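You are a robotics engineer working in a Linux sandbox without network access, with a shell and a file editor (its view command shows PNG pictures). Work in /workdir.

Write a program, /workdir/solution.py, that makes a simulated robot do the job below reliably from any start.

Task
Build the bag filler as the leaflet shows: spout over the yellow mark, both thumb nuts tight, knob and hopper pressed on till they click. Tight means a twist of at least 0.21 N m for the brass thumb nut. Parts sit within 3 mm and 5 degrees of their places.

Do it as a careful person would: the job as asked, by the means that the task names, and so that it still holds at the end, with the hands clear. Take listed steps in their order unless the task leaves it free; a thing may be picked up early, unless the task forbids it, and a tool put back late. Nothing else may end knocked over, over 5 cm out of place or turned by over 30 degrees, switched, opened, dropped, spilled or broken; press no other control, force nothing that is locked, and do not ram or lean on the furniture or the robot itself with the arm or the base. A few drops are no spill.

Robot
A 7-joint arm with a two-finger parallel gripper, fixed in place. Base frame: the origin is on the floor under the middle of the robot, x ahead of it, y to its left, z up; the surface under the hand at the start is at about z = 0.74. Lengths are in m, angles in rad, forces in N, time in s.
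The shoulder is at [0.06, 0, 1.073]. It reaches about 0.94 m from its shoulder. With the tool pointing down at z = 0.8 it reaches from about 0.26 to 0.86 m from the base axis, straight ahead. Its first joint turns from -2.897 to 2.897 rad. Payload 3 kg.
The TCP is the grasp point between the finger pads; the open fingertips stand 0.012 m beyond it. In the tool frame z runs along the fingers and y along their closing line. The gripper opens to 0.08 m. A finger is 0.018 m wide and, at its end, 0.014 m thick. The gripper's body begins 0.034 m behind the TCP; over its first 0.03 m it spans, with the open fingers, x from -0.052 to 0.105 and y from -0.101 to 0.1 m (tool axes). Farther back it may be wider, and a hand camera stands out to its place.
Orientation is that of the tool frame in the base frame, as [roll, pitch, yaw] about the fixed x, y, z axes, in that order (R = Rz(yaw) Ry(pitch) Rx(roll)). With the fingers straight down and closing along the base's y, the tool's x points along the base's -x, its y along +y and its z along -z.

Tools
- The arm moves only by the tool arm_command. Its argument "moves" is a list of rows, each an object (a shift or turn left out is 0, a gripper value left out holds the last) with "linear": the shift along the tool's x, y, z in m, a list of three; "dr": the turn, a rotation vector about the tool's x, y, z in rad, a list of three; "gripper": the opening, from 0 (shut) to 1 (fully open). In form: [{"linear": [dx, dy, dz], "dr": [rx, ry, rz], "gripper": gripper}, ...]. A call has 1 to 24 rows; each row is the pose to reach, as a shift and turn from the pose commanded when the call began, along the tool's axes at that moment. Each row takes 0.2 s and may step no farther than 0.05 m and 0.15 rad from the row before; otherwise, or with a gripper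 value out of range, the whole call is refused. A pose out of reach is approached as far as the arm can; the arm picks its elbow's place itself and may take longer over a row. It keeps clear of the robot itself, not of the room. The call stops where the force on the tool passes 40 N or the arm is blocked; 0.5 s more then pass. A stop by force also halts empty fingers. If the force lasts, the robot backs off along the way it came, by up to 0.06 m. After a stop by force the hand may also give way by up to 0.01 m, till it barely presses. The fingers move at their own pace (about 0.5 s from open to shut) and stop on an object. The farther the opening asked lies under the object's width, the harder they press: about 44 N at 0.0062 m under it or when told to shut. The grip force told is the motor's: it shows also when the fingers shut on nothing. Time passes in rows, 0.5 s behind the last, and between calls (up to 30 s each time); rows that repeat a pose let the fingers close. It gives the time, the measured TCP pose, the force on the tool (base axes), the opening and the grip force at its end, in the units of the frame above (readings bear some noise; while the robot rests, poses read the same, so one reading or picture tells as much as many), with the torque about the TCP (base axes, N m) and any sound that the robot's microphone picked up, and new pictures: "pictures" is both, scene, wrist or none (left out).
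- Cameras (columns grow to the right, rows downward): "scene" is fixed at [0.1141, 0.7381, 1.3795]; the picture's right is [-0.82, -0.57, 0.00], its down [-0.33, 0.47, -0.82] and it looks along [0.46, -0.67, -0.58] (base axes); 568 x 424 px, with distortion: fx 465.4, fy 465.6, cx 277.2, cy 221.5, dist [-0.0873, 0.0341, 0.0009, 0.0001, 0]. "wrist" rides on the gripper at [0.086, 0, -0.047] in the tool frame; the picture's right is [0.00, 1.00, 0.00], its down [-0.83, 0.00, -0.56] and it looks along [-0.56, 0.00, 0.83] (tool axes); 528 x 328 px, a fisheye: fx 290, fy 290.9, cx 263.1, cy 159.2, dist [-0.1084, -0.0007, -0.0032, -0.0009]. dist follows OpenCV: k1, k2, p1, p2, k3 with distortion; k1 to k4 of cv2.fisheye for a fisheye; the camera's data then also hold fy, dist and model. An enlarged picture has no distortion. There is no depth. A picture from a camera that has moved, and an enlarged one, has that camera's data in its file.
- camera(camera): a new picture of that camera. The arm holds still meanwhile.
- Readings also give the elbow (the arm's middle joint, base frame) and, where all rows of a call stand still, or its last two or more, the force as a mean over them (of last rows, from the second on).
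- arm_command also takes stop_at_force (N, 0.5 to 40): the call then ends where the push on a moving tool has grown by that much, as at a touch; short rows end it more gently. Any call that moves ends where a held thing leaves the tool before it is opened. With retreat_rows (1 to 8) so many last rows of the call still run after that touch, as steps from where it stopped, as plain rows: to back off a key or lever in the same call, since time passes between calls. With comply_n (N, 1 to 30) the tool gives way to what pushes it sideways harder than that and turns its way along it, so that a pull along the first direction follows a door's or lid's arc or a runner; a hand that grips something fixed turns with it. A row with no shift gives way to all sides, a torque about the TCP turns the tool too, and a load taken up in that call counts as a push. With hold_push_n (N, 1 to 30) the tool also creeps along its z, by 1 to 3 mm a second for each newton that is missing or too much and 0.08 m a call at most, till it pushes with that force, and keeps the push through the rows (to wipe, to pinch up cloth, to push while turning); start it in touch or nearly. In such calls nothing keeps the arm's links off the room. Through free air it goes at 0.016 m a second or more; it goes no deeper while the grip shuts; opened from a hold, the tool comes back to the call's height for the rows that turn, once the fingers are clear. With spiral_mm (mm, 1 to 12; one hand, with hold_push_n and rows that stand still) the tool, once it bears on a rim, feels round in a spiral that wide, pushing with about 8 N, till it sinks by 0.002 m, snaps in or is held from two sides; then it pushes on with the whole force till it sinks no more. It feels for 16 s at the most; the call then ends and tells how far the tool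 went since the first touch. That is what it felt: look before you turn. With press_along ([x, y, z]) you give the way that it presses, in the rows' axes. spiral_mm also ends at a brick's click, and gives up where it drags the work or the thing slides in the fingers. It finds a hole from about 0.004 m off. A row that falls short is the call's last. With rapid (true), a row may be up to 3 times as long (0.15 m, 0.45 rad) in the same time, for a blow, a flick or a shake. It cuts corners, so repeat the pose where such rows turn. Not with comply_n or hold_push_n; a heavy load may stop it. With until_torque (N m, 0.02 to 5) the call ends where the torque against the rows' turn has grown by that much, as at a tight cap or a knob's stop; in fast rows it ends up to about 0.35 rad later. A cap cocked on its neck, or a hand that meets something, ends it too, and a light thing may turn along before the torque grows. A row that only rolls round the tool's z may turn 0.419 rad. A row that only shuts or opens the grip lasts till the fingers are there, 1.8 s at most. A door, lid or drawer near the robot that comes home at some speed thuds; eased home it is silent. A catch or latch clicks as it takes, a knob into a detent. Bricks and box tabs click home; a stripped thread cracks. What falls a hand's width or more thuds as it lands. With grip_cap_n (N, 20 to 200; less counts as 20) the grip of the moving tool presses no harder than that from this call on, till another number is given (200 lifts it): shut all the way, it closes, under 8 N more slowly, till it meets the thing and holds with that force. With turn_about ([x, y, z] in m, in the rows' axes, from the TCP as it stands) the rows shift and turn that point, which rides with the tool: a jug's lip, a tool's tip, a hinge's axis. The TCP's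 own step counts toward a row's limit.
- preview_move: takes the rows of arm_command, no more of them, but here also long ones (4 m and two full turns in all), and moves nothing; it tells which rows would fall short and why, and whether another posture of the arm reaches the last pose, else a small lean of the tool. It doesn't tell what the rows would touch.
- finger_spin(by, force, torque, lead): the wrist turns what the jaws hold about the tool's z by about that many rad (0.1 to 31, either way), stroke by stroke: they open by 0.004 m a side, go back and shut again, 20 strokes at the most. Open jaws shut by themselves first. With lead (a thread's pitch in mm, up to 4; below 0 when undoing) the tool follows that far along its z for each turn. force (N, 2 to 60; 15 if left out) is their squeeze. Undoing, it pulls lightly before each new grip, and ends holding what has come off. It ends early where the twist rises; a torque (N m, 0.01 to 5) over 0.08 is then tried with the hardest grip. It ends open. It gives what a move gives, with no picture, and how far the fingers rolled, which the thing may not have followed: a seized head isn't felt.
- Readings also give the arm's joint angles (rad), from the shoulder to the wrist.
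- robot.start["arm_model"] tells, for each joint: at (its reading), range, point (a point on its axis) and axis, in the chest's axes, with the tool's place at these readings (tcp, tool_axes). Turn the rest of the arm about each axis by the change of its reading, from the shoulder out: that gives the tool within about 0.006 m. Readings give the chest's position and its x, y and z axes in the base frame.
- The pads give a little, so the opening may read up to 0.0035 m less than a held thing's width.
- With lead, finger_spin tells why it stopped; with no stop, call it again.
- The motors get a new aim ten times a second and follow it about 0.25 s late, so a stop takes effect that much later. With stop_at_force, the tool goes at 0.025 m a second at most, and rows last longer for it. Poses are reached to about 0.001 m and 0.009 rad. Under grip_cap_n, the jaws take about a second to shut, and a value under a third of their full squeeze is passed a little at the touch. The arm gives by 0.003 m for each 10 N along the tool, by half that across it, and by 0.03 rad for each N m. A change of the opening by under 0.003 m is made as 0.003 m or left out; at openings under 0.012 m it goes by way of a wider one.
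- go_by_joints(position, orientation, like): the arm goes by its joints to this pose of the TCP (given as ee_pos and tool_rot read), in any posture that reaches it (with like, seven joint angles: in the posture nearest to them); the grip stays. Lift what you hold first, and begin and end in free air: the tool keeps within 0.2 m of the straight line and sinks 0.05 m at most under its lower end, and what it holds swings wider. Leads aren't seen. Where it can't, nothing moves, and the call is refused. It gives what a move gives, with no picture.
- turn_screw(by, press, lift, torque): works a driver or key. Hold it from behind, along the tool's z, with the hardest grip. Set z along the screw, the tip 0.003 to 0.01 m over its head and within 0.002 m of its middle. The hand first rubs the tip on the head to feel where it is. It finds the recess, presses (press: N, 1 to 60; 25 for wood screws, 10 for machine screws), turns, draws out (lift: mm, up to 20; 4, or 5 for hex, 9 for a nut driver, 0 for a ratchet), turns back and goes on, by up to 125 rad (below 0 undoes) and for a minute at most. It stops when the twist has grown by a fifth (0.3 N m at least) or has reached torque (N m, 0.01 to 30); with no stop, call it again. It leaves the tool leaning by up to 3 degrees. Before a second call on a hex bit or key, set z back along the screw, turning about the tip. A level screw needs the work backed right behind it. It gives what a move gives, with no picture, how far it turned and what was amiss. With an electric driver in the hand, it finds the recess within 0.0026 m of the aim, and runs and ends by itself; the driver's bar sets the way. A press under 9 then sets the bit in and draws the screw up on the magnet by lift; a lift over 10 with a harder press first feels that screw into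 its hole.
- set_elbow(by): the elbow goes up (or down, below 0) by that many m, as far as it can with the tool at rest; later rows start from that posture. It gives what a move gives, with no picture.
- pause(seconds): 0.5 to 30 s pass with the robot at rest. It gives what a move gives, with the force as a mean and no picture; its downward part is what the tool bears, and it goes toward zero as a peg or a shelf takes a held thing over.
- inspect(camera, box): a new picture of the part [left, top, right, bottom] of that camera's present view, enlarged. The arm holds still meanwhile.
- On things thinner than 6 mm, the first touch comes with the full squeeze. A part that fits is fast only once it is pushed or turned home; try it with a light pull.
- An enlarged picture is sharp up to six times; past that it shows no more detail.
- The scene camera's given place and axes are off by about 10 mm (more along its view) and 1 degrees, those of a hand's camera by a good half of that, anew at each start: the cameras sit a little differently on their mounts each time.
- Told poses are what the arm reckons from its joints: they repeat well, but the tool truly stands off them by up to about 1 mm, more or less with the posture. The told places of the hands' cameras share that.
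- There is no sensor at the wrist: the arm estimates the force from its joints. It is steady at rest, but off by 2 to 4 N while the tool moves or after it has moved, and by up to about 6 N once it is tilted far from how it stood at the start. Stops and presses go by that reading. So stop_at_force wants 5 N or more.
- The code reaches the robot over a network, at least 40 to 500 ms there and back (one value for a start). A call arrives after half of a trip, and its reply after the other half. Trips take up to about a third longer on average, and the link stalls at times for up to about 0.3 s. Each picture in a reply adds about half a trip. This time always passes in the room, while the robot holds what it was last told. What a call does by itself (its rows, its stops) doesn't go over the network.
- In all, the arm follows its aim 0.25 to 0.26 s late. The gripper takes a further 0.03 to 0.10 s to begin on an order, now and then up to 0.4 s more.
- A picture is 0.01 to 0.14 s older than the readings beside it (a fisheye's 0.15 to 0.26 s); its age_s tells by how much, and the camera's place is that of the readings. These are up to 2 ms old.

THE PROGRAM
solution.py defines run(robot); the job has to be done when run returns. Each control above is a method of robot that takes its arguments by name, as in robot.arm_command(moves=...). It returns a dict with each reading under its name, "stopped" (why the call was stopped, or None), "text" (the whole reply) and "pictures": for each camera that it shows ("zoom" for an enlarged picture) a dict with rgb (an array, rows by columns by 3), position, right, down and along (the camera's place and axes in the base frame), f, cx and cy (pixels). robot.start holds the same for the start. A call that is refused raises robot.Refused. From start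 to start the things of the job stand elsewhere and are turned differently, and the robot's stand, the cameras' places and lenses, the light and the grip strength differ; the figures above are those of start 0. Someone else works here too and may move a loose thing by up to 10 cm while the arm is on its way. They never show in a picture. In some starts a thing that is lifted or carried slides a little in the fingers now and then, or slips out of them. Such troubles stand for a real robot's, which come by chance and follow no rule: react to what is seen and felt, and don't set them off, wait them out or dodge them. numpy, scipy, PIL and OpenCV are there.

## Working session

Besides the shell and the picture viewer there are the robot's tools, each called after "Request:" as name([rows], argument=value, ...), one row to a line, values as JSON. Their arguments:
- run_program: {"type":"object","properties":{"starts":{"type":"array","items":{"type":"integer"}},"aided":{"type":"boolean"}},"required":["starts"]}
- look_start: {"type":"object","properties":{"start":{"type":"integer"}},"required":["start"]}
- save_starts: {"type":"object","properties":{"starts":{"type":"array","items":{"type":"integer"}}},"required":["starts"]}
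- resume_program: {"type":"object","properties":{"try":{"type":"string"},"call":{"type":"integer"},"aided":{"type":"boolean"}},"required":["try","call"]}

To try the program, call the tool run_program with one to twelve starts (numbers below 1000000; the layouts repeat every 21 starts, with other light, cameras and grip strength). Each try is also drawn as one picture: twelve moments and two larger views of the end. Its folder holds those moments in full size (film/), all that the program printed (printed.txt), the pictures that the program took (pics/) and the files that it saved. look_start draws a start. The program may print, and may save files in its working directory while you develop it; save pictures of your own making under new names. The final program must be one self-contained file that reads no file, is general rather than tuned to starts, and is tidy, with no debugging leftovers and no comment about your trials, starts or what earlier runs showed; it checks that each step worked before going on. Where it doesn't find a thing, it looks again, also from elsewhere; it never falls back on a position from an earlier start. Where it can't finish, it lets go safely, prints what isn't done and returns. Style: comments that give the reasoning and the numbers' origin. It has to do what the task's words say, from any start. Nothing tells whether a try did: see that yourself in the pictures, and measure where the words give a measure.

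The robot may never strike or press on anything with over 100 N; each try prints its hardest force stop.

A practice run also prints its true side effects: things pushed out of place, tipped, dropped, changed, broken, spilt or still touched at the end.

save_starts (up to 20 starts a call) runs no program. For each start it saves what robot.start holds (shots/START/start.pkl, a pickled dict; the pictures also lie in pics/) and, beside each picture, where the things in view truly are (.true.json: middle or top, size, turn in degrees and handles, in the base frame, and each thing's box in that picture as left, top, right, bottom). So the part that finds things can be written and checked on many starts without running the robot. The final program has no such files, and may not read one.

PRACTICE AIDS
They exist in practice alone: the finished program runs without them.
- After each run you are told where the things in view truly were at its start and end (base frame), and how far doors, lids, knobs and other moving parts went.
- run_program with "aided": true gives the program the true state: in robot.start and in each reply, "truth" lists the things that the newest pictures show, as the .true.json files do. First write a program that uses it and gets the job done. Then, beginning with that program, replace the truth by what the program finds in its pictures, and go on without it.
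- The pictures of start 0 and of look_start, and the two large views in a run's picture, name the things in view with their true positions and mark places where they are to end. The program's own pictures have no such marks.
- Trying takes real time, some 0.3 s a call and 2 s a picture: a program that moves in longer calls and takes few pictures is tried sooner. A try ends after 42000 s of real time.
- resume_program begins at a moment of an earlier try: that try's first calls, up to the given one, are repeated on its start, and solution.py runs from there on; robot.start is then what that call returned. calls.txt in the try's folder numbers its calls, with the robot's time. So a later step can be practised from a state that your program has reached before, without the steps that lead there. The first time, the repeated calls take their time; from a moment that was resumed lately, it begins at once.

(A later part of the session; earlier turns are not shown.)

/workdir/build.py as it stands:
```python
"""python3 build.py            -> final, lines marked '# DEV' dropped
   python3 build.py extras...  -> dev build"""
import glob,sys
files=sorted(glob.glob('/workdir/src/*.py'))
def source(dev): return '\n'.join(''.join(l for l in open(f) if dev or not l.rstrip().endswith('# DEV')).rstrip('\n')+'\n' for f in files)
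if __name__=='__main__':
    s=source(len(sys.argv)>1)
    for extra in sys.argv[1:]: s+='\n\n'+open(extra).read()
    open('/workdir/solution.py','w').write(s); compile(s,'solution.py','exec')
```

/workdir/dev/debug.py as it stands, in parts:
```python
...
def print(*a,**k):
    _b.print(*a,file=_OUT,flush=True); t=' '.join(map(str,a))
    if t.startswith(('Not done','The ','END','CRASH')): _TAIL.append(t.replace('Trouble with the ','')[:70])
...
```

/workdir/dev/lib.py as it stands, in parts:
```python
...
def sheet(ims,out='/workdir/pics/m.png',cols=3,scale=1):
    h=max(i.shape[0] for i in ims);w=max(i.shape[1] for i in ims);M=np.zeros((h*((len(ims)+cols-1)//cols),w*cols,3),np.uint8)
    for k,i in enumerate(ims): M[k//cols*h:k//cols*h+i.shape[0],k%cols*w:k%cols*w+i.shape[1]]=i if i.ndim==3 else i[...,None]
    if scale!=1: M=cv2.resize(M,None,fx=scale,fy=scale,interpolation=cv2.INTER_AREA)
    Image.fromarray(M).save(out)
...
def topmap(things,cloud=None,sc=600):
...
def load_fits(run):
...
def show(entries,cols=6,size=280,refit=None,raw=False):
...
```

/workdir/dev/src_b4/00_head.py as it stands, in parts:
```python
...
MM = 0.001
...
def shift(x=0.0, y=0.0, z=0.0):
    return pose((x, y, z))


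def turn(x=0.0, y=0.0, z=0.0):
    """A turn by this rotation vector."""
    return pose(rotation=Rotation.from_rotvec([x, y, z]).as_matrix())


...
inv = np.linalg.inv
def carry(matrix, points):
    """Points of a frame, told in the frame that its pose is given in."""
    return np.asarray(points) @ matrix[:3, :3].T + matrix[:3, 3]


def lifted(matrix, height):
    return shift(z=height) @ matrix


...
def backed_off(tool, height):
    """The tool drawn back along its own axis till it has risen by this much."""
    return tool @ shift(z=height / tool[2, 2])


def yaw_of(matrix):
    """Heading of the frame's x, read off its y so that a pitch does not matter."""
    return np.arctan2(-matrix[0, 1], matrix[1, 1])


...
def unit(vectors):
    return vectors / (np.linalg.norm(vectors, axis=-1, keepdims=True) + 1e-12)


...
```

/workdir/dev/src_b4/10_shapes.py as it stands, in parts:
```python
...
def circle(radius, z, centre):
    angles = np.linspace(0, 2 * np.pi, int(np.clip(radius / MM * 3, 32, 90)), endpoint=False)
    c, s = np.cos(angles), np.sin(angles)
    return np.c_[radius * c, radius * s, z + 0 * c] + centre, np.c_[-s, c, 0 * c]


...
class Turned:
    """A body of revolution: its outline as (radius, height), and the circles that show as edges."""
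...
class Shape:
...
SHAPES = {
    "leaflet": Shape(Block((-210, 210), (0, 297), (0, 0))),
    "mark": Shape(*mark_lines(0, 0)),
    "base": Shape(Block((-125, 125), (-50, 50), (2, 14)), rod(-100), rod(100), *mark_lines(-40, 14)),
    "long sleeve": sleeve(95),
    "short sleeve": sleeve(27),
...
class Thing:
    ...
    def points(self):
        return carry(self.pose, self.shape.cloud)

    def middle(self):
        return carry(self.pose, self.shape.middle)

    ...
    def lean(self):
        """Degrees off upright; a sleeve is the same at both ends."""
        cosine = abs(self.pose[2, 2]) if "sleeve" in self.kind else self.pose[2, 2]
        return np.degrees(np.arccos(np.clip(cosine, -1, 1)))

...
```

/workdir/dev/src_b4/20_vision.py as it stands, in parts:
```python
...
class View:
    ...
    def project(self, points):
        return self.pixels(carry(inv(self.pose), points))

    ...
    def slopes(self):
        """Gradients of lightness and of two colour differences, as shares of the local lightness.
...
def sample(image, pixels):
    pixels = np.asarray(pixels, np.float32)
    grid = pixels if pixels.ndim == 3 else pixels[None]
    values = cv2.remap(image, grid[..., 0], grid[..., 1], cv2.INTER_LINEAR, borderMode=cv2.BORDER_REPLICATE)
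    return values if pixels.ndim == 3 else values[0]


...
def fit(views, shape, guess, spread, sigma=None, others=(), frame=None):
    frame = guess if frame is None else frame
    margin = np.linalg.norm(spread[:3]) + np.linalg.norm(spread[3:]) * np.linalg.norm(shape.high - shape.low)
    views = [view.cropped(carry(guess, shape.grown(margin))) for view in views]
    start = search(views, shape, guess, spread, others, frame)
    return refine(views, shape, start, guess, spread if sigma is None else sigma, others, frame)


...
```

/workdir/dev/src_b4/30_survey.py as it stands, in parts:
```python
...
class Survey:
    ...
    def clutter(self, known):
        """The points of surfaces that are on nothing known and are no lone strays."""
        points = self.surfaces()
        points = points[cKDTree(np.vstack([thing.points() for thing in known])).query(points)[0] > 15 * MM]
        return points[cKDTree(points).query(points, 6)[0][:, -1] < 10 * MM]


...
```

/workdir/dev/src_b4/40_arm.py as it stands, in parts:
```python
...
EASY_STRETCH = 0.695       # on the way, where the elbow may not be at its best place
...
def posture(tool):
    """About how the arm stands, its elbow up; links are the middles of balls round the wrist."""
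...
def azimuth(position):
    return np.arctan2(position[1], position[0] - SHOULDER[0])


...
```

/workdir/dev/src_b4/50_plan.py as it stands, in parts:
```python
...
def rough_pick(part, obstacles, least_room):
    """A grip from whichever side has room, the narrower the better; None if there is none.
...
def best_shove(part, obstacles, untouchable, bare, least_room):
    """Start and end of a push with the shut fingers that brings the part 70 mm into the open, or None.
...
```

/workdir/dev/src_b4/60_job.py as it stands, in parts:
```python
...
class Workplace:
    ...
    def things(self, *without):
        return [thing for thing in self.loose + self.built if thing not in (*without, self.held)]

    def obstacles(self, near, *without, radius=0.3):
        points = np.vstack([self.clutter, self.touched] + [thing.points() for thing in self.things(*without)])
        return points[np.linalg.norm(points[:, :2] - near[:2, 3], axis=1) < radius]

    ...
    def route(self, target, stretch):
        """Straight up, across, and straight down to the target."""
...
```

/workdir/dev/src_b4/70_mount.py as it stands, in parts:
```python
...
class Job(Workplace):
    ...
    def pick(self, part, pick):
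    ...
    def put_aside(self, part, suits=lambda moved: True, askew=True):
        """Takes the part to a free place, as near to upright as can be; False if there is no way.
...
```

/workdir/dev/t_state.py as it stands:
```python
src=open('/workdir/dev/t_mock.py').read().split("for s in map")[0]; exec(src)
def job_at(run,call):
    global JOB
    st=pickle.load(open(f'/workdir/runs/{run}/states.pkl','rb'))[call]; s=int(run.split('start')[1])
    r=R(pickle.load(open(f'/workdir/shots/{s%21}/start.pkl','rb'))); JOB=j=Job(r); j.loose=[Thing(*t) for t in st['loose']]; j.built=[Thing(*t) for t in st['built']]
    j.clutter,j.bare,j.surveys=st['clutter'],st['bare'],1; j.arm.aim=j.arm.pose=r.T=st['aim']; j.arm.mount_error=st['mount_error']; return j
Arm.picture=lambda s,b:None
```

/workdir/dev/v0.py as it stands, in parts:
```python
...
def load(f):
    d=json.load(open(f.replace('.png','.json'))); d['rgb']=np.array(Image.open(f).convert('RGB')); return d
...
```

```bash
cd /workdir; for s in 110 115 119; do echo "== $s"; awk '/INJ/{n=NR} {l[NR]=$0} END{for(i=n;i<=NR;i++)print l[i]}' runs/019_start$s/log.txt | grep -v "^     > .*go_by" | sed -E 's/ (lon|bed|spo|sho|sli|top)\[[^]]*\]r[0-9.]*//g' | cut -c1-230 | head -32; done
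```

```text
== 110
INJ lid at [543.7 142.2 990.7] from base 69.1
     > 689 arm_command heard: thud
Trouble with the lid: the lid slipped out of the fingers.
SURVEY call 736 sim 1536 cpu 442 real 6285 [1.6 -1.6 -9.0 -0.1 5.3 1.3] lid[284 278 771]r1.2 bas[572 205 828]r0.0 nut[571 305 904]r1.8 nut[573 105 904]r1.8 kno[529 179 893]r1.8 hop[572 205 925]r1.6
LID call 736 sim 1536 cpu 442 real 6285
   plan 0.0179 [-0.0 -0.0] 0 282 [-0.0 -0.0 27.0] 0 #183
   look hopper [0.2 -0.2 0.4 0.0 0.0 0.0] 0.919 #184
   host [0.0 -0.1 0.0 0.0 0.0 -0.0] #185
   hover [0.2 -0.6 1.0] 0.626 0.755 0 #186
     > 747 arm_command stopped in row 5: FORCE
   grip 0 28.4 [-0.1 -1.8 5.5] [0.1 -0.2 -1.4 0.4 0.0 1.4] #187
Trouble with the lid: what the fingers felt was not the lid.
SURVEY call 795 sim 1669 cpu 482 real 6737 [1.6 -1.6 -9.0 -0.1 5.3 1.3] lid[288 284 771]r1.1 bas[572 205 828]r0.0 nut[571 305 904]r1.8 nut[573 105 904]r1.8 kno[529 179 893]r1.8 hop[571 205 925]r1.6
LID call 795 sim 1669 cpu 482 real 6737
   plan 0.000473 [-0.0 -0.0] 0 289 [0.0 -0.0 27.0] 0 #187
   look hopper [-0.1 -0.3 0.3 0.0 0.0 0.0] 0.902 #188
   host [-0.2 -0.3 0.0 0.0 0.0 -0.0] #189
   hover [-0.9 -0.7 0.5] 0.617 0.755 0 #190
     > 806 arm_command stopped in row 5: FORCE
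     > 807 arm_command stopped in row 2: FORCE
   grip 0 28.4 [-0.2 -1.8 0.9] [0.1 -0.0 -1.8 -0.6 -2.0 3.2] #191
Trouble with the lid: what the fingers felt was not the lid.
SURVEY call 856 sim 1802 cpu 524 real 7176 [1.6 -1.6 -9.0 -0.1 5.3 1.3] bas[572 205 828]r0.0 nut[571 305 904]r1.8 nut[573 105 904]r1.8 kno[529 179 893]r1.8 hop[571 206 925]r1.6
LID call 856 sim 1802 cpu 524 real 7176
Trouble with the lid: no lid is to be seen.
SURVEY call 905 sim 1916 cpu 563 real 7524 [1.6 -1.6 -9.0 -0.1 5.3 1.3] bas[572 205 828]r0.0 nut[571 305 904]r1.8 nut[573 105 904]r1.8 kno[529 179 893]r1.8 hop[571 206 925]r1.6
LID call 905 sim 1916 cpu 563 real 7524
Trouble with the lid: no lid is to be seen.
SURVEY call 950 sim 2026 cpu 602 real 7803 [1.6 -1.6 -9.0 -0.1 5.3 1.3] bas[572 205 828]r0.0 nut[571 305 904]r1.8 nut[573 105 904]r1.8 kno[529 179 893]r1.8 hop[571 206 925]r1.6
LID call 950 sim 2026 cpu 602 real 7803
Trouble with the lid: no lid is to be seen.
SURVEY call 997 sim 2135 cpu 641 real 8106 [1.6 -1.6 -9.0 -0.1 5.3 1.3] bas[572 205 828]r0.0 nut[571 305 904]r1.8 nut[573 105 904]r1.8 kno[529 179 893]r1.8 hop[571 206 925]r1.6
== 115
INJ hopper at [622.1 168.1 932.9] from base 60.9
Trouble with the hopper: the hopper slipped out of the fingers.
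SURVEY call 673 sim 1416 cpu 421 real 5869 [3.9 -1.6 3.6 3.1 -2.2 -3.8] lid[493 -183 756]r1.8 bas[574 206 828]r0.0 nut[574 306 904]r1.7 nut[575 106 904]r1.8 kno[530 180 893]r1.8
HOPPER call 673 sim 1416 cpu 421 real 5869
Trouble with the hopper: no hopper is to be seen.
SURVEY call 722 sim 1531 cpu 549 real 6449 [3.9 -1.6 3.6 3.1 -2.2 -3.8] lid[493 -183 756]r1.8 bas[574 206 828]r0.0 nut[574 306 904]r1.7 nut[575 106 904]r1.8 kno[530 180 893]r1.8
HOPPER call 722 sim 1531 cpu 549 real 6449
Trouble with the hopper: no hopper is to be seen.
SURVEY call 769 sim 1644 cpu 597 real 6870 [3.9 -1.6 3.6 3.1 -2.2 -3.8] hop[637 159 783]L80r1.3 lid[493 -183 756]r1.8 bas[574 206 828]r0.0 nut[574 306 904]r1.7 nut[575 106 904]r1.8 kno[530 180 893]r1.8
HOPPER call 769 sim 1644 cpu 597 real 6870
   aside hopper [333.5 344.7] [44.9 -1.1 -35.0] 79.9 0 0 2.19 #202
     > 772 arm_command out of reach, approached as far as the arm can: row 4 (row 4: the arm is stretched; short by 0.003 m and 0.07 rad)
     > 773 arm_command out of reach, approached as far as the arm can: row 2 (row 2: the arm is stretched; short by 0.008 m and 0.122 rad)
     > 774 arm_command out of reach, approached as far as the arm can: row 2 (row 2: the arm is stretched; short by 0.006 m and 0.105 rad)
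Trouble with the hopper: the arm was stopped on its way.
SURVEY call 819 sim 1768 cpu 716 real 7321 [3.9 -1.6 3.6 3.1 -2.2 -3.8] lid[493 -183 756]r1.8 bas[574 206 828]r0.0 nut[574 306 904]r1.7 nut[575 106 904]r1.8 kno[530 180 893]r1.8
HOPPER call 819 sim 1768 cpu 716 real 7321
Trouble with the hopper: no hopper is to be seen.
SURVEY call 866 sim 1878 cpu 835 real 7696 [3.9 -1.6 3.6 3.1 -2.2 -3.8] hop[637 159 783]L80r1.3 lid[493 -183 756]r1.8 bas[574 206 828]r0.0 nut[574 306 904]r1.7 nut[575 106 904]r1.8 kno[530 180 893]r1.8
HOPPER call 866 sim 1878 cpu 835 real 7696
   aside hopper [333.5 344.7] [45.0 -1.3 -35.0] 80 0 0 2.2 #202
     > 869 arm_command out of reach, approached as far as the arm can: row 5 (row 5: the arm is stretched; short by 0.008 m and 0.14 rad)
     > 870 arm_command out of reach, approached as far as the arm can: row 2 (row 2: the arm is stretched; short by 0.006 m and 0.14 rad)
     > 871 arm_command out of reach, approached as far as the arm can: row 2 (row 2: the arm is stretched; short by 0.006 m and 0.14 rad)
Trouble with the hopper: the arm was stopped on its way.
SURVEY call 920 sim 2008 cpu 952 real 8119 [3.9 -1.6 3.6 3.1 -2.2 -3.8] lid[493 -183 756]r1.8 bas[574 206 828]r0.0 nut[574 306 904]r1.7 nut[575 106 904]r1.8 kno[530 180 893]r1.8
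HOPPER call 920 sim 2008 cpu 952 real 8119
Trouble with the hopper: no hopper is to be seen.
SURVEY call 963 sim 2114 cpu 1074 real 8483 [3.9 -1.6 3.6 3.1 -2.2 -3.8] hop[637 159 783]L80r1.3 lid[493 -183 756]r1.8 bas[574 206 828]r0.0 nut[574 306 904]r1.7 nut[575 106 904]r1.8 kno[530 180 893]r1.8
HOPPER call 963 sim 2114 cpu 1074 real 8483
   aside hopper [335.3 231.9] [44.7 -0.4 -35.0] 79.7 0 0 2.16 #202
     > 966 arm_command out of reach, approached as far as the arm can: row 9 (row 9: the arm is stretched; short by 0.008 m and 0.14 rad)
== 119
INJ nut at [382.9 657.5 922.7] from base 99.9
     > 542 arm_command heard: thud
Trouble with the nut: the nut slipped out of the fingers.
SURVEY call 592 sim 1129 cpu 416 real 3861 [-0.5 -5.4 -5.5 0.0 -5.0 -4.5] hop[763 475 779]r1.6 lid[661 256 756]r1.8 nut[349 420 748]r1.7 nut[386 663 755]L90r1.1 kno[514 565 756]r1.7 bas[397 559 828]r0.0
NUT call 592 sim 1129 cpu 416 real 3861
Trouble with the nut: there is no way to grip the nut.
SURVEY call 640 sim 1235 cpu 503 real 4247 [-0.5 -5.4 -5.5 0.0 -5.0 -4.5] hop[763 475 779]r1.7 lid[661 256 756]r1.8 nut[349 421 748]r1.7 kno[514 565 756]r1.7 bas[397 559 828]r0.0
NUT call 640 sim 1235 cpu 503 real 4247
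   plan 0.0102 [0.0 0.0] 0 436 [0.0 0.0 17.0] 0 #155
   look base [-0.6 0.8 -1.9 0.0 0.0 -4.0] 0.869 #156
   host [-0.2 -0.3 -0.0 -0.0 -0.0 -0.8] #157
   hover [-0.6 0.1 0.0] 0.88 0.74 0 #158
   grip 28.8 40 [0.7 -0.9 1.3] [-0.5 0.4 -0.4 0.4 -3.0 1.6] #159
   first [-0.0 0.1 0.1 -0.0 0.5 0.0] 0.896 0.188 #162
   slide [-0.4 0.1 -0.2 -0.0 1.1 0.0] 0.845 0.43 #165
     > 659 arm_command stopped in row 3: FORCE
   down [0.5 0.1 0.7] [0.3 -0.8 -0.7] #165
   look nut [0.1 0.4 0.1 -0.0 -0.0 -0.0] 0.874 #166
   check [-0.0 0.4 0.0 -0.0 -0.0 -0.0] #167
   stroke 1 [0.7 -0.1 -1.2] 28.8 [3.4 3.5 -0.8] 0.09 #167
   stroke 2 [-0.0 0.3 -1.0] 29.5 [-0.3 1.7 0.6] 0.07 #167
   stroke 3 [0.2 0.0 -0.8] 29.2 [1.1 4.5 0.5] -0.03 #167
   stroke 4 [0.7 0.0 -0.6] 28.8 [2.4 0.1 0.3] 0 #167
   stroke 5 [0.3 0.4 -0.7] 29.5 [-0.1 2.9 0.4] 0.03 #167
   stroke 6 [0.5 0.1 -0.9] 29.2 [2.5 6.1 -1.9] -0.02 #167
   stroke 7 [0.3 0.1 -1.2] 28.8 [0.4 2.4 0.6] -0.06 #167
   stroke 8 [1.2 -0.3 -0.3] 28.8 [3.3 2.8 -0.6] -0.03 #167
     > 688 arm_command stopped in row 4: the torque grew by the amount asked; the commanded pose is now the measured one
     > 691 arm_command stopped in row 4: the torque grew by the amount asked; the commanded pose is now the measured one
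   look nut [-0.1 -0.0 -0.2 -0.0 -0.0 -0.0] 0.785 #168
   check [0.1 -0.1 -0.0 -0.0 -0.0 -0.0] #169
NUT call 695 sim 1392 cpu 510 real 5355
```

```bash
cd /workdir; grep -n -B4 -A2 "out of reach" runs/019_start108/log.txt | cut -c1-330 | head -40; grep -c "out of reach" runs/01[89]_*/log.txt | tr '\n' ' '; grep -h -B3 -m1 "found no way" runs/019_start117/log.txt | cut -c1-400
```

```text
99-Trouble with the short sleeve: the short sleeve slipped out of the fingers.
100-SURVEY call 441 sim 941 cpu 304 real 3006 [-6.6 -3.9 0.6 -0.8 -0.2 -6.2] top[831 -58 745]r1.6 sli[355 -396 756]r1.5 hop[447 -535 779]r1.7 lid[189 -485 756]r1.7 nut[653 -264 748]r1.8 nut[584 -389 748]r1.8 kno[310 -539 756]r1.8 sho[736 -179 750]L90r1.5 bas[512 -157 828]r0.0 lon[593 -215 801]r1.6 lon[430 -100 801]r1.3 bed[512 -
101-SHORT SLEEVE call 441 sim 941 cpu 304 real 3006
102-   plan 3.86 [20.0 -70.0] 0 702 [-5.9 0.0 27.0] 0 #84
103:     > 444 arm_command out of reach, approached as far as the arm can: row 2 (row 2: joint 5, 6 at its end (1 is at the shoulder); short by 0.004 m and 0.087 rad)
104:     > 445 arm_command out of reach, approached as far as the arm can: row 1 (row 1: joint 5, 6 at its end (1 is at the shoulder); short by 0.024 m and 0.0 rad)
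105:     > 446 arm_command out of reach, approached as far as the arm can: row 1 (row 1: joint 5, 6 at its end (1 is at the shoulder); short by 0.001 m and 0.14 rad)
106:     > 447 arm_command out of reach, approached as far as the arm can: row 1 (row 1: joint 5, 6 at its end (1 is at the shoulder); short by 0.022 m and 0.0 rad)
107:     > 448 arm_command out of reach, approached as far as the arm can: row 1 (row 1: joint 5, 6 at its end (1 is at the shoulder); short by 0.001 m and 0.105 rad)
108-Trouble with the short sleeve: the arm was stopped on its way.
109:     > 449 arm_command out of reach, approached as far as the arm can: row 1 (row 1: joint 5, 6 at its end (1 is at the shoulder); short by 0.033 m and 0.0 rad)
110-     > 450 go_by_joints 
111-     > 454 go_by_joints 
runs/018_start43/log.txt:0 runs/018_start44/log.txt:0 runs/018_start45/log.txt:0 runs/018_start46/log.txt:0 runs/018_start47/log.txt:0 runs/018_start48/log.txt:0 runs/018_start49/log.txt:0 runs/018_start50/log.txt:0 runs/018_start51/log.txt:0 runs/018_start53/log.txt:0 runs/018_start55/log.txt:0 runs/018_start59/log.txt:0 runs/019_start105/log.txt:0 runs/019_start106/log.txt:0 runs/019_start107/log.txt:0 runs/019_start108/log.txt:6 runs/019_start109/log.txt:0 runs/019_start110/log.txt:0 runs/019_start111/log.txt:0 runs/019_start112/log.txt:0 runs/019_start115/log.txt:9 runs/019_start117/log.txt:0 runs/019_start119/log.txt:0 runs/019_start121/log.txt:0    plan 3.53 [30.0 -60.0] 0 705 [-6.4 0.0 27.0] 0 #85
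   look base [-0.4 -1.4 -0.9 0.0 -0.0 2.5] 0.779 #86
   host [-0.6 -0.2 -0.0 0.0 -0.0 2.0] #87
Trouble with the short sleeve: it found no way there; nothing moved.
```

```bash
cd /workdir; ls runs/019_start115; sed -n '769,776p' runs/019_start115/calls.txt | cut -c1-260; python3 - <<'E'
import pickle
st=pickle.load(open('/workdir/shots/0/start.pkl','rb')); import pprint
for j in st['arm_model']['joints'] if 'joints' in st['arm_model'] else [st['arm_model']]: print(j)
print({k:v for k,v in st['arm_model'].items() if k!='joints'})
E
cat > /tmp/a.py <<'E'
exec(open('/workdir/dev/t_state.py').read())
j=job_at('019_start115',769); p=[t for t in j.loose if t.kind=='hopper'][0]
def pk(self,part,pick):
    T=pick.tool; H=backed_off(T, part.points()[:, 2].max() + 35 * MM - T[2, 3])
    print(T,posture(T)[:3],posture(H)[:3]); 
    for t in j.route(H,EASY_STRETCH): print(np.round(t[:3,3]*1e3),np.round(t[:3,2],2),np.round(posture(t)[:3],3))
    raise SystemExit
Job.pick=pk
j.put_aside(p)
E
OMP_NUM_THREADS=1 python3 /tmp/a.py
```

```text
calls.txt
film
film.png
fits.pkl
log.txt
pics
printed.txt
solution.py
states.pkl
surveys.pkl
769 1644.1 s inspect
770 1677.0 s arm_command
771 1682.4 s arm_command
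772 1683.9 s arm_command
773 1685.1 s arm_command
774 1686.3 s arm_command
775 1688.8 s arm_command
776 1690.2 s arm_command
{'at': [0.12374, -0.22619, -0.35221, 2.38552, -0.0939, 0.97197, -0.16738], 'range': [[-2.86234, 2.86234], [-1.72788, 1.72788], [-2.86234, 2.86234], [0.10472, 3.03687], [-2.86234, 2.86234], [-0.57596, 3.12414], [-3.64774, 2.07694]], 'point': [[0.06, 0.0, 0.0], [0.06, 0.0, 0.0], [-0.0103, -0.0087, 0.308], [0.0681, -0.0277, 0.3253], [0.4251, -0.0957, 0.1763], [0.4251, -0.0957, 0.1763], [0.5117, -0.1104, 0.0692]], 'axis': [[0.0, 0.0, 1.0], [-0.1234, 0.9924, 0.0], [-0.2225, -0.0277, 0.9745], [0.2178, 0.9729, 0.0773], [0.8139, -0.1373, -0.5646], [0.1663, 0.9861, -0.0001], [-0.001, 0.0001, -1.0]], 'slides': [False, False, False, False, False, False, False], 'tcp': [0.5116, -0.1104, -0.0308], 'tool_axes': [[-1.0, -0.0002, 0.001], [-0.0002, 1.0, 0.0001], [-0.001, 0.0001, -1.0]]}
{'at': [0.12374, -0.22619, -0.35221, 2.38552, -0.0939, 0.97197, -0.16738], 'range': [[-2.86234, 2.86234], [-1.72788, 1.72788], [-2.86234, 2.86234], [0.10472, 3.03687], [-2.86234, 2.86234], [-0.57596, 3.12414], [-3.64774, 2.07694]], 'point': [[0.06, 0.0, 0.0], [0.06, 0.0, 0.0], [-0.0103, -0.0087, 0.308], [0.0681, -0.0277, 0.3253], [0.4251, -0.0957, 0.1763], [0.4251, -0.0957, 0.1763], [0.5117, -0.1104, 0.0692]], 'axis': [[0.0, 0.0, 1.0], [-0.1234, 0.9924, 0.0], [-0.2225, -0.0277, 0.9745], [0.2178, 0.9729, 0.0773], [0.8139, -0.1373, -0.5646], [0.1663, 0.9861, -0.0001], [-0.001, 0.0001, -1.0]], 'slides': [False, False, False, False, False, False, False], 'tcp': [0.5116, -0.1104, -0.0308], 'tool_axes': [[-1.0, -0.0002, 0.001], [-0.0002, 1.0, 0.0001], [-0.001, 0.0001, -1.0]]}
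[[-0.7068  0.0573 -0.7051  0.6678]
 [ 0.0543  0.9982  0.0267  0.1138]
 [ 0.7053 -0.0194 -0.7086  0.7897]
 [ 0.      0.      0.      1.    ]] (np.float64(0.7024541291082009), np.float64(1.8266228676959257), np.float64(0.2795499713295141)) (np.float64(0.7762123003301998), np.float64(2.136457388464576), np.float64(0.25639696100993625))
[ 738.  246. 1080.] [-0. -0. -1.] [ 0.669  1.343 -3.384]
[ 739.  241. 1076.] [ 0.02  0.01 -1.  ] [ 0.661  1.286 -3.268]
[ 740.  237. 1071.] [ 0.05  0.02 -1.  ] [ 0.653  1.23  -3.149]
[ 740.  233. 1067.] [ 0.07  0.02 -1.  ] [ 0.646  1.176 -3.029]
[ 741.  228. 1063.] [ 0.1   0.01 -0.99] [ 0.638  1.126 -2.908]
[ 742.  224. 1059.] [ 0.13 -0.   -0.99] [ 0.632  1.081 -2.784]
[ 742.  220. 1054.] [ 0.15 -0.02 -0.99] [ 0.626  1.043 -2.659]
[ 743.  215. 1050.] [ 0.17 -0.05 -0.98] [ 0.622  1.014 -2.533]
[ 743.  211. 1046.] [ 0.19 -0.08 -0.98] [ 0.618  0.994 -2.406]
[ 744.  206. 1041.] [ 0.2  -0.11 -0.97] [ 0.616  0.984 -2.278]
[ 744.  202. 1037.] [ 0.2  -0.15 -0.97] [ 0.615  0.987 -2.15 ]
[ 744.  198. 1033.] [ 0.2  -0.19 -0.96] [ 0.616  1.001 -2.023]
[ 745.  193. 1029.] [ 0.19 -0.23 -0.95] [ 0.618  1.029 -1.896]
[ 745.  189. 1024.] [ 0.17 -0.27 -0.95] [ 0.622  1.068 -1.77 ]
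[ 746.  184. 1020.] [ 0.15 -0.31 -0.94] [ 0.628  1.12  -1.645]
[ 746.  180. 1016.] [ 0.11 -0.35 -0.93] [ 0.636  1.183 -1.522]
[ 746.  176. 1011.] [ 0.07 -0.39 -0.92] [ 0.645  1.256 -1.401]
[ 746.  171. 1007.] [ 0.02 -0.42 -0.91] [ 0.656  1.339 -1.281]
[ 747.  167. 1003.] [-0.04 -0.44 -0.9 ] [ 0.668  1.431 -1.163]
[ 747.  165. 1001.] [-0.07 -0.44 -0.89] [ 0.674  1.481 -1.105]
[747. 163. 998.] [-0.11 -0.45 -0.89] [ 0.681  1.532 -1.046]
[747. 158. 994.] [-0.17 -0.45 -0.88] [ 0.694  1.641 -0.932]
[747. 154. 990.] [-0.24 -0.44 -0.86] [ 0.707  1.766 -0.818]
[745. 149. 986.] [-0.31 -0.42 -0.85] [ 0.718  1.922 -0.707]
[739. 144. 981.] [-0.38 -0.4  -0.84] [ 0.724  2.028 -0.597]
[733. 138. 977.] [-0.44 -0.36 -0.82] [ 0.729  2.074 -0.489]
[730. 133. 973.] [-0.5  -0.32 -0.81] [ 0.734  2.114 -0.383]
[728. 129. 968.] [-0.55 -0.27 -0.79] [ 0.74   2.149 -0.28 ]
[726. 124. 964.] [-0.59 -0.22 -0.78] [ 0.745  2.178 -0.179]
[725. 120. 960.] [-0.63 -0.16 -0.76] [ 0.75   2.201 -0.08 ]
[727. 116. 956.] [-0.66 -0.1  -0.74] [0.756 2.219 0.018]
[731. 112. 951.] [-0.69 -0.04 -0.73] [0.763 2.231 0.115]
[733. 109. 947.] [-0.71  0.02 -0.71] [0.767 2.239 0.212]
[745. 110. 908.] [-0.71  0.02 -0.71] [0.776 2.187 0.234]
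[747. 111. 869.] [-0.71  0.03 -0.71] [0.776 2.136 0.256]
```

```bash
cd /workdir; cat > /tmp/a.py <<'E'
exec(open('/workdir/dev/t_state.py').read())
j=job_at('019_start119',592); p=[t for t in j.loose if t.kind=='nut' and t.lean()>45][0]
B=j.built[0].pose
print(carry(inv(B),p.middle())*1e3, (inv(B)@p.pose)[:3,2], np.degrees(yaw_of(B)-azimuth(B[:3,3])))
ob=j.obstacles(p.pose,p)
cl=j.clutter[np.linalg.norm(j.clutter[:,:2]-p.middle()[:2],axis=1)<.15]; print(len(cl)); 
for lr in (.0025,.001):
    print(rough_pick(p,ob,lr), best_shove(p,ob,j.obstacles(p.pose,*j.loose),j.bare,lr))
im=topmap(j.things(),j.clutter,sc=900); Image.fromarray(im).save('/workdir/pics/m.png')
E
OMP_NUM_THREADS=1 python3 /tmp/a.py
```

```text
[-80.4299  68.0525  14.5805] [-0.0047  1.      0.    ] -102.53242281924052
0
None None
None None
```

View /workdir/pics/m.png

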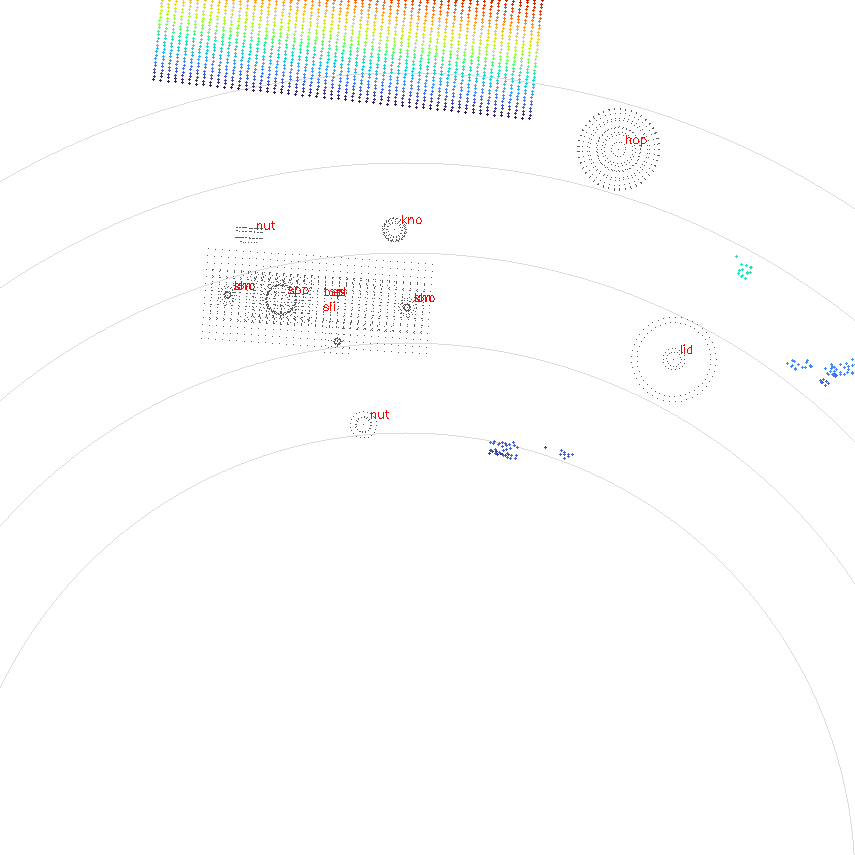

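```bash
cd /workdir; cat > /tmp/a.py <<'E'
exec(open('/workdir/dev/lib.py').read())
import re
def flipped(kind,P):
    m=shift(*SHAPES[kind].middle); return P@m@turn(y=np.pi)@inv(m)
for run in sorted(os.path.basename(r) for r in glob.glob('/workdir/runs/01[89]_start*')) if (os:=__import__('os')) else 0:
    txt=open(f'/workdir/runs/{run}/log.txt').read()
    idx=[int(m[1]) for m in re.finditer(r'   hover.*#(\d+)',txt)]
    L=load_fits(run); out=[]
    for i in idx:
        e=L[i]
        if e['kind'] in('nut','lid','spout') and abs(e['guess'][2,2])>.9:
            f,s=fit(e['views'],SHAPES[e['kind']],flipped(e['kind'],e['guess']),e['spread'],others=e['others'],frame=e['frame'])
            out.append(f"{e['kind'][:3]}{'^' if e['guess'][2,2]>0 else 'v'} {e['support']:.2f}/{s:.2f}")
    print(run[-3:],' '.join(out),flush=True)
E
OMP_NUM_THREADS=1 python3 /tmp/a.py
```

```text
t43 spo^ 0.93/0.46 nut^ 0.79/0.47 nut^ 0.89/0.51 lid^ 0.81/0.47
t44 spo^ 0.92/0.52 nut^ 0.88/0.43 nut^ 0.85/0.35 lid^ 0.77/0.53 lid^ 0.77/0.35
t45 spo^ 0.94/0.52 nut^ 0.91/0.44 nut^ 0.86/0.52 lid^ 0.83/0.50
t46 spo^ 0.95/0.32
t47 spo^ 1.00/0.57 nut^ 0.90/0.44 nut^ 0.89/0.44 lid^ 0.85/0.39
t48 spo^ 0.24/0.23 spo^ 0.80/0.52 nut^ 0.91/0.38 nut^ 0.74/0.39 lid^ 0.75/0.35
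t49 spo^ 1.00/0.53 nut^ 0.88/0.47 nut^ 0.87/0.38 lid^ 0.80/0.49
t50 spo^ 0.90/0.50 nut^ 0.84/0.41 nut^ 0.87/0.29
t51 spo^ 0.93/0.56 nut^ 0.81/0.42 nut^ 0.89/0.53 lid^ 0.72/0.60
t53 spo^ 0.90/0.49 nut^ 0.93/0.32 nut^ 0.88/0.49 lid^ 0.82/0.52
t55 spo^ 0.89/0.45 nut^ 0.90/0.45 nut^ 0.86/0.46 lid^ 0.86/0.53
t59 spo^ 0.88/0.50 nut^ 0.82/0.41 nut^ 0.81/0.32 lid^ 0.83/0.40 lid^ 0.83/0.47 lid^ 0.80/0.49
105 spo^ 0.92/0.51 nut^ 0.87/0.39 nut^ 0.80/0.40
106 spo^ 0.90/0.54 spo^ 0.93/0.56 nut^ 0.90/0.49 nut^ 0.97/0.55 nut^ 0.67/0.59 nut^ 0.72/0.64
107 spo^ 0.91/0.52 spo^ 0.93/0.51 nut^ 0.86/0.38 nut^ 0.89/0.40 nut^ 0.86/0.35 lid^ 0.83/0.49 lid^ 0.76/0.43
108 spo^ 0.97/0.54 nut^ 0.83/0.43 nut^ 0.91/0.59 nut^ 0.86/0.48 lid^ 0.86/0.66
109 spo^ 0.96/0.46 spo^ 0.98/0.46 nut^ 0.88/0.48 nut^ 0.00/0.02 nut^ 0.68/0.63 nut^ 0.86/0.39 nut^ 0.88/0.44 lid^ 0.83/0.46 lid^ 0.79/0.53
110 spo^ 0.93/0.46 nut^ 0.92/0.47 nut^ 0.89/0.40 lid^ 0.82/0.39 lid^ 0.63/0.39 lid^ 0.62/0.51
111 spo^ 1.00/0.59 nut^ 0.91/0.47 nut^ 0.83/0.31 lid^ 0.83/0.49
112 spo^ 0.95/0.52 spo^ 0.97/0.45 nut^ 0.92/0.43 nut^ 0.87/0.43 nut^ 0.88/0.43 lid^ 0.78/0.53
115 spo^ 0.94/0.54 nut^ 0.92/0.44 nut^ 0.91/0.53 nut^ 0.97/0.48
117 spo^ 0.96/0.45
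119 spo^ 0.93/0.41 spo^ 0.96/0.44 nut^ 0.90/0.44 nut^ 0.88/0.42
121 spo^ 0.92/0.52 nut^ 0.82/0.38 nut^ 0.87/0.41
```

```bash
cd /workdir; cat > /tmp/a.py <<'E'
exec(open('/workdir/dev/lib.py').read())
import re
def flipped(kind,P):
    m=shift(*SHAPES[kind].middle); return P@m@turn(y=np.pi)@inv(m)
ent=[]
for run,k,lo in(('019_start106','nut',.75),('019_start109','nut',.75),('019_start110','lid',.7)):
    txt=open(f'/workdir/runs/{run}/log.txt').read(); L=load_fits(run)
    for m in re.finditer(r'   hover.*#(\d+)',txt):
        e=L[int(m[1])]
        if e['kind']==k and .1<e['support']<lo and abs(e['guess'][2,2])>.9: ent.append((run,int(m[1]),e))
ims=[]
show(ent,raw=True); a=np.array(Image.open('/workdir/pics/m.png'))
show(ent); b=np.array(Image.open('/workdir/pics/m.png'))
show(ent,refit=lambda e:fit(e['views'],SHAPES[e['kind']],flipped(e['kind'],e['guess']),e['spread'],others=e['others'],frame=e['frame'])); c=np.array(Image.open('/workdir/pics/m.png'))
sheet([a[:,:1420],b[:,:1420],c[:,:1420]],cols=1)
E
OMP_NUM_THREADS=1 python3 /tmp/a.py
```

```text
(no output)
```

View /workdir/pics/m.png

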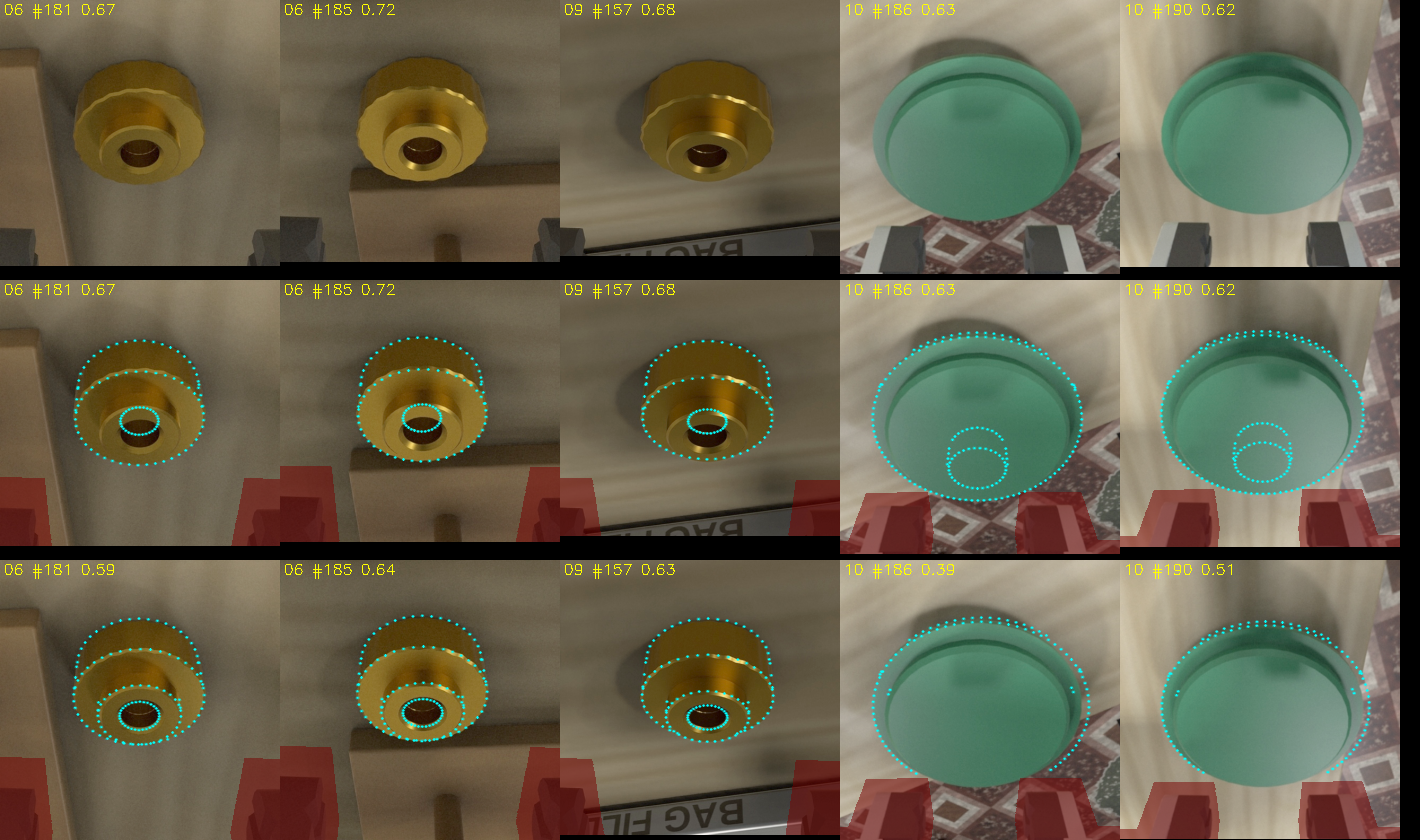

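```bash
cd /workdir; cat > /tmp/a.py <<'E'
exec(open('/workdir/dev/lib.py').read())
import re
def flipped(kind,P):
    m=shift(*SHAPES[kind].middle); return P@m@turn(y=np.pi)@inv(m)
inv_=[];up=[]
for run in('019_start106','019_start109','018_start48','018_start43','019_start108'):
    txt=open(f'/workdir/runs/{run}/log.txt').read(); L=load_fits(run)
    for m in re.finditer(r'   hover.*#(\d+)',txt):
        e=L[int(m[1])]
        if e['kind']=='nut' and e['support']>.1 and abs(e['guess'][2,2])>.9: (inv_ if e['support']<.73 else up).append(e)
pickle.dump((inv_,up),open('/tmp/nuts.pkl','wb'))
for r,h in itertools.product((7.5,8,8.5),(5,6,7)):
    S=Shape(Turned([(r, 0), (r, h-.1), (14.6, h), (14.6, 16)],[(4.3, 0), (r-.2, 0),(r,h-.1), (14.6, h), (14.5, 16), (4.3, 16)]))
    o=[]
    for e in inv_:
        f,s=fit(e['views'],S,flipped('nut',e['guess']),e['spread'],others=e['others'],frame=e['frame']); o.append(f"{s:.2f} z{(f[2,3]-.756)*1e3:.1f}")
    o.append('|')
    for e in up[:6]:
        f,s=fit(e['views'],S,e['guess'],e['spread'],others=e['others'],frame=e['frame']); o.append(f"{s:.2f} z{(f[2,3]-.74)*1e3:.1f}")
    print(r,h,*o)
E
OMP_NUM_THREADS=1 python3 /tmp/a.py; grep -n -B6 -A12 "#157" runs/019_start109/log.txt | sed -E 's/ (lon|bed|spo|sho|sli|top)\[[^]]*\]r[0-9.]*//g' | cut -c1-200 | head -30
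```

```text
7.5 5 0.51 z0.5 0.47 z-1.0 0.49 z-0.8 | 0.90 z-0.2 1.00 z-0.0 0.87 z0.3 0.89 z-0.2 0.90 z0.2 0.91 z0.3
7.5 6 0.40 z-2.2 0.39 z-3.1 0.41 z-3.5 | 0.66 z0.3 0.88 z-0.1 0.74 z1.8 0.69 z1.7 0.70 z1.9 0.63 z1.8
7.5 7 0.44 z-1.7 0.38 z3.4 0.42 z2.9 | 0.58 z1.7 0.57 z2.0 0.66 z2.4 0.61 z2.2 0.60 z2.2 0.55 z2.4
8 5 0.52 z1.8 0.53 z-0.9 0.56 z-0.9 | 0.90 z-0.2 1.00 z-0.0 0.87 z0.3 0.89 z-0.2 0.90 z0.2 0.91 z0.3
8 6 0.49 z-2.0 0.60 z2.7 0.59 z2.7 | 0.66 z0.3 0.85 z-0.1 0.74 z1.8 0.69 z1.7 0.70 z1.9 0.63 z1.8
8 7 0.48 z-1.2 0.44 z3.4 0.44 z-2.1 | 0.59 z1.7 0.61 z2.0 0.66 z2.4 0.61 z2.2 0.60 z2.2 0.55 z2.4
8.5 5 0.57 z0.5 0.51 z-0.8 0.59 z1.5 | 0.90 z-0.2 1.00 z-0.0 0.87 z0.3 0.89 z-0.2 0.90 z0.2 0.91 z0.3
8.5 6 0.62 z2.7 0.60 z2.5 0.55 z2.7 | 0.66 z0.3 0.83 z-0.1 0.74 z1.8 0.69 z1.7 0.70 z1.9 0.63 z1.8
8.5 7 0.54 z-0.4 0.57 z0.9 0.48 z-1.6 | 0.56 z1.7 0.56 z1.8 0.66 z2.4 0.61 z2.2 0.58 z2.2 0.55 z2.4
186-     > 795 go_by_joints stops so far: 1, the hardest at 40 N
187-SURVEY call 797 sim 1627 cpu 873 real 5642 [2.0 4.7 -7.6 -1.9 -3.6 -7.1] hop[318 -315 775]L63r1.2 lid[408 -110 756]r1.8 nut[688 58 748]r1.9 nut[468 191 748]r1.5 kno[739 -184 756]r1.8 bas[574 155 8
188-NUT call 797 sim 1627 cpu 873 real 5642
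189-   plan 0.706 [-10.0 -10.0] 0 358 [0.0 0.0 17.0] 0 #154
190-   look base [-0.6 0.8 -1.9 -0.0 0.0 -3.8] 0.907 #155
191-   host [-0.3 -0.0 -0.0 -0.0 0.0 -0.0] #156
192:   hover [0.4 1.7 -4.8] 0.677 0.74 0 #157
193-   grip 28.1 48.3 [-0.9 1.5 -1.4] [1.1 -0.1 -0.5 -5.3 -5.5 1.7] #158
194-   first [14.0 0.2 -9.9 0.0 -16.3 -0.0] 0.661 17.2 #161
195-   slide [0.2 0.5 -0.1 0.0 0.1 0.0] 0.569 0.572 #164
196-     > 814 arm_command stops so far: 1, the hardest at 40 N | stopped in row 5: FORCE
197-     > 815 arm_command stops so far: 1, the hardest at 40 N | stopped in row 2: FORCE
198-   look base [0.1 1.2 -2.0 0.0 0.0 -0.6] 0.891 #165
199-   host [0.4 0.2 -0.0 -0.0 -0.0 1.3] #166
200-     > 819 arm_command heard: thud | stops so far: 1, the hardest at 40 N | stopped in row 8: the held thing left the tool; the commanded pose is now the measured one
201-Trouble with the nut: the nut slipped out of the fingers.
202-     > 822 go_by_joints stops so far: 1, the hardest at 40 N
203-SURVEY call 864 sim 1773 cpu 1073 real 6377 [2.0 4.7 -7.6 -1.9 -3.6 -7.1] hop[318 -315 775]L63r1.2 lid[408 -110 756]r1.7 nut[688 58 748]r1.8 nut[362 372 755]L90r1.1 kno[739 -184 756]r1.8 bas[574 1
204-NUT call 864 sim 1773 cpu 1073 real 6377
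```

```bash
cd /workdir; cat > /tmp/a.py <<'E'
exec(open('/workdir/dev/lib.py').read())
inv_,up=pickle.load(open('/tmp/nuts.pkl','rb'))
W=Shape(Turned([(14.6,0),(14.6,11)],[(14.6,0),(14.5,11)]))
ims=[]
for e in inv_:
    f,s=fit(e['views'],W,e['guess'],e['spread'],frame=e['frame']); v=e['views'][-1]
    f=lifted(f,0)
    # edge strength on circles (r,z)
    M=np.zeros((33,29))
    for a,r in enumerate(np.arange(3,11.1,.25)):
        for b,z in enumerate(np.arange(10.5,17.6,.25)):
            p,d=circle(r*MM,z*MM,0); px=v.project(carry(f,p)); al=unit(v.project(carry(f,p+d*1e-4))-px); n=np.c_[-al[:,1],al[:,0]]
            gx,gy=(sample(g,px) for g in v.slopes()); st=np.linalg.norm(gx*n[:,:1]+gy*n[:,1:],axis=-1); M[a,b]=np.mean(st/(st+.02))
    mx=(M==ndimage.maximum_filter(M,3))&(M>.35)
    print(round(s,2),f[2,3],[(3+a*.25,10.5+b*.25,round(M[a,b],2)) for a,b in zip(*np.nonzero(mx))])
E
OMP_NUM_THREADS=1 python3 /tmp/a.py | sed 's/np.float64//g'
```

```text
0.83 0.7403038731673589 [((3.0), (12.75), (0.66)), ((3.0), (13.25), (0.65)), ((3.0), (17.5), (0.55)), ((3.5), (10.5), (0.5)), ((4.0), (17.25), (0.59)), ((4.25), (11.25), (0.66)), ((4.25), (15.0), (0.9)), ((4.75), (10.75), (0.64)), ((5.25), (16.0), (0.71)), ((6.0), (13.25), (0.58)), ((6.5), (12.5), (0.62)), ((6.5), (17.5), (0.48)), ((7.0), (14.5), (0.48)), ((7.75), (14.0), (0.53)), ((8.75), (11.0), (0.53)), ((8.75), (12.5), (0.46)), ((8.75), (15.0), (0.58)), ((8.75), (16.5), (0.64)), ((9.0), (14.0), (0.43)), ((9.0), (15.75), (0.69)), ((9.25), (12.0), (0.52)), ((9.75), (10.5), (0.38)), ((10.25), (11.0), (0.36)), ((10.25), (14.75), (0.46)), ((10.5), (12.25), (0.37)), ((10.5), (13.25), (0.39)), ((10.75), (11.25), (0.39)), ((11.0), (14.25), (0.47))]
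0.76 0.7405112944978159 [((3.0), (13.0), (0.67)), ((3.0), (16.5), (0.65)), ((3.25), (10.5), (0.45)), ((3.5), (14.25), (0.62)), ((3.75), (17.5), (0.63)), ((4.25), (11.5), (0.64)), ((4.25), (15.0), (0.9)), ((5.25), (10.5), (0.55)), ((5.25), (16.0), (0.84)), ((5.5), (11.75), (0.53)), ((5.75), (13.25), (0.59)), ((6.25), (12.75), (0.6)), ((6.75), (17.5), (0.49)), ((7.0), (14.5), (0.48)), ((7.25), (10.5), (0.43)), ((7.25), (12.0), (0.51)), ((7.75), (14.0), (0.54)), ((8.5), (16.25), (0.69)), ((8.75), (11.25), (0.59)), ((9.0), (13.75), (0.41)), ((9.0), (15.75), (0.76)), ((9.5), (17.5), (0.54)), ((10.0), (10.5), (0.4)), ((10.0), (13.25), (0.37)), ((10.25), (11.5), (0.38)), ((10.25), (17.25), (0.55)), ((10.5), (14.75), (0.46)), ((10.75), (11.25), (0.39)), ((11.0), (14.5), (0.47)), ((11.0), (16.25), (0.41))]
0.82 0.740034476054572 [((3.0), (16.0), (0.67)), ((3.25), (14.0), (0.57)), ((3.75), (11.0), (0.62)), ((4.25), (11.25), (0.63)), ((4.25), (15.0), (0.9)), ((4.25), (17.0), (0.61)), ((5.25), (16.0), (0.74)), ((5.5), (12.5), (0.53)), ((6.25), (10.75), (0.37)), ((6.25), (13.0), (0.59)), ((6.75), (17.25), (0.55)), ((7.0), (10.5), (0.39)), ((7.5), (12.5), (0.46)), ((7.75), (14.25), (0.53)), ((8.0), (11.75), (0.46)), ((8.5), (16.0), (0.71)), ((8.75), (13.25), (0.42)), ((9.0), (11.5), (0.59)), ((9.0), (15.5), (0.78)), ((9.25), (13.0), (0.42)), ((9.75), (17.25), (0.44)), ((10.25), (16.75), (0.48)), ((10.75), (14.25), (0.44))]
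```

```bash
cd /workdir; grep -n -B8 -m1 "found no way" runs/019_start117/log.txt | cut -c1-170; grep -n "go_by" runs/019_start117/calls.txt; tail -12 runs/019_start117/calls.txt; grep -A3 "found no way" runs/019_start117/log.txt | cut -c1-100 | tail -5
```

```text
97-     > 427 arm_command stopped in row 14: FORCE
98-   down [0.2 -1.4 0.7] [0.5 -2.3 1.2] #83
99-   look short sleeve [-0.4 0.8 -0.2 -0.0 -0.0 0.0] 0.759 #84
100-   check [-0.2 0.7 -0.0 -0.0 -0.0 0.0] #85
101-SHORT SLEEVE call 431 sim 872 cpu 371 real 2927
102-   plan 3.53 [30.0 -60.0] 0 705 [-6.4 0.0 27.0] 0 #85
103-   look base [-0.4 -1.4 -0.9 0.0 -0.0 2.5] 0.779 #86
104-   host [-0.6 -0.2 -0.0 0.0 -0.0 2.0] #87
105:Trouble with the short sleeve: it found no way there; nothing moved.
240:240 480.4 s go_by_joints
379:379 754.7 s go_by_joints
433 882.7 s arm_command
434 882.8 s inspect
435 884.2 s arm_command
436 885.9 s arm_command
437 886.8 s arm_command
438 887.7 s arm_command
439 888.6 s arm_command
440 889.5 s arm_command
441 890.3 s arm_command
442 891.2 s arm_command
443 892.0 s arm_command
444 892.9 s arm_command
Trouble with the short sleeve: it found no way there; nothing moved.
Trouble with the short sleeve: it found no way there; nothing moved.
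The hand could not be put out of the way: it found no way there; nothing moved.
Not done: short sleeve, slide, top plate, nut, nut, knob, hopper, lid.
END real 2992
```

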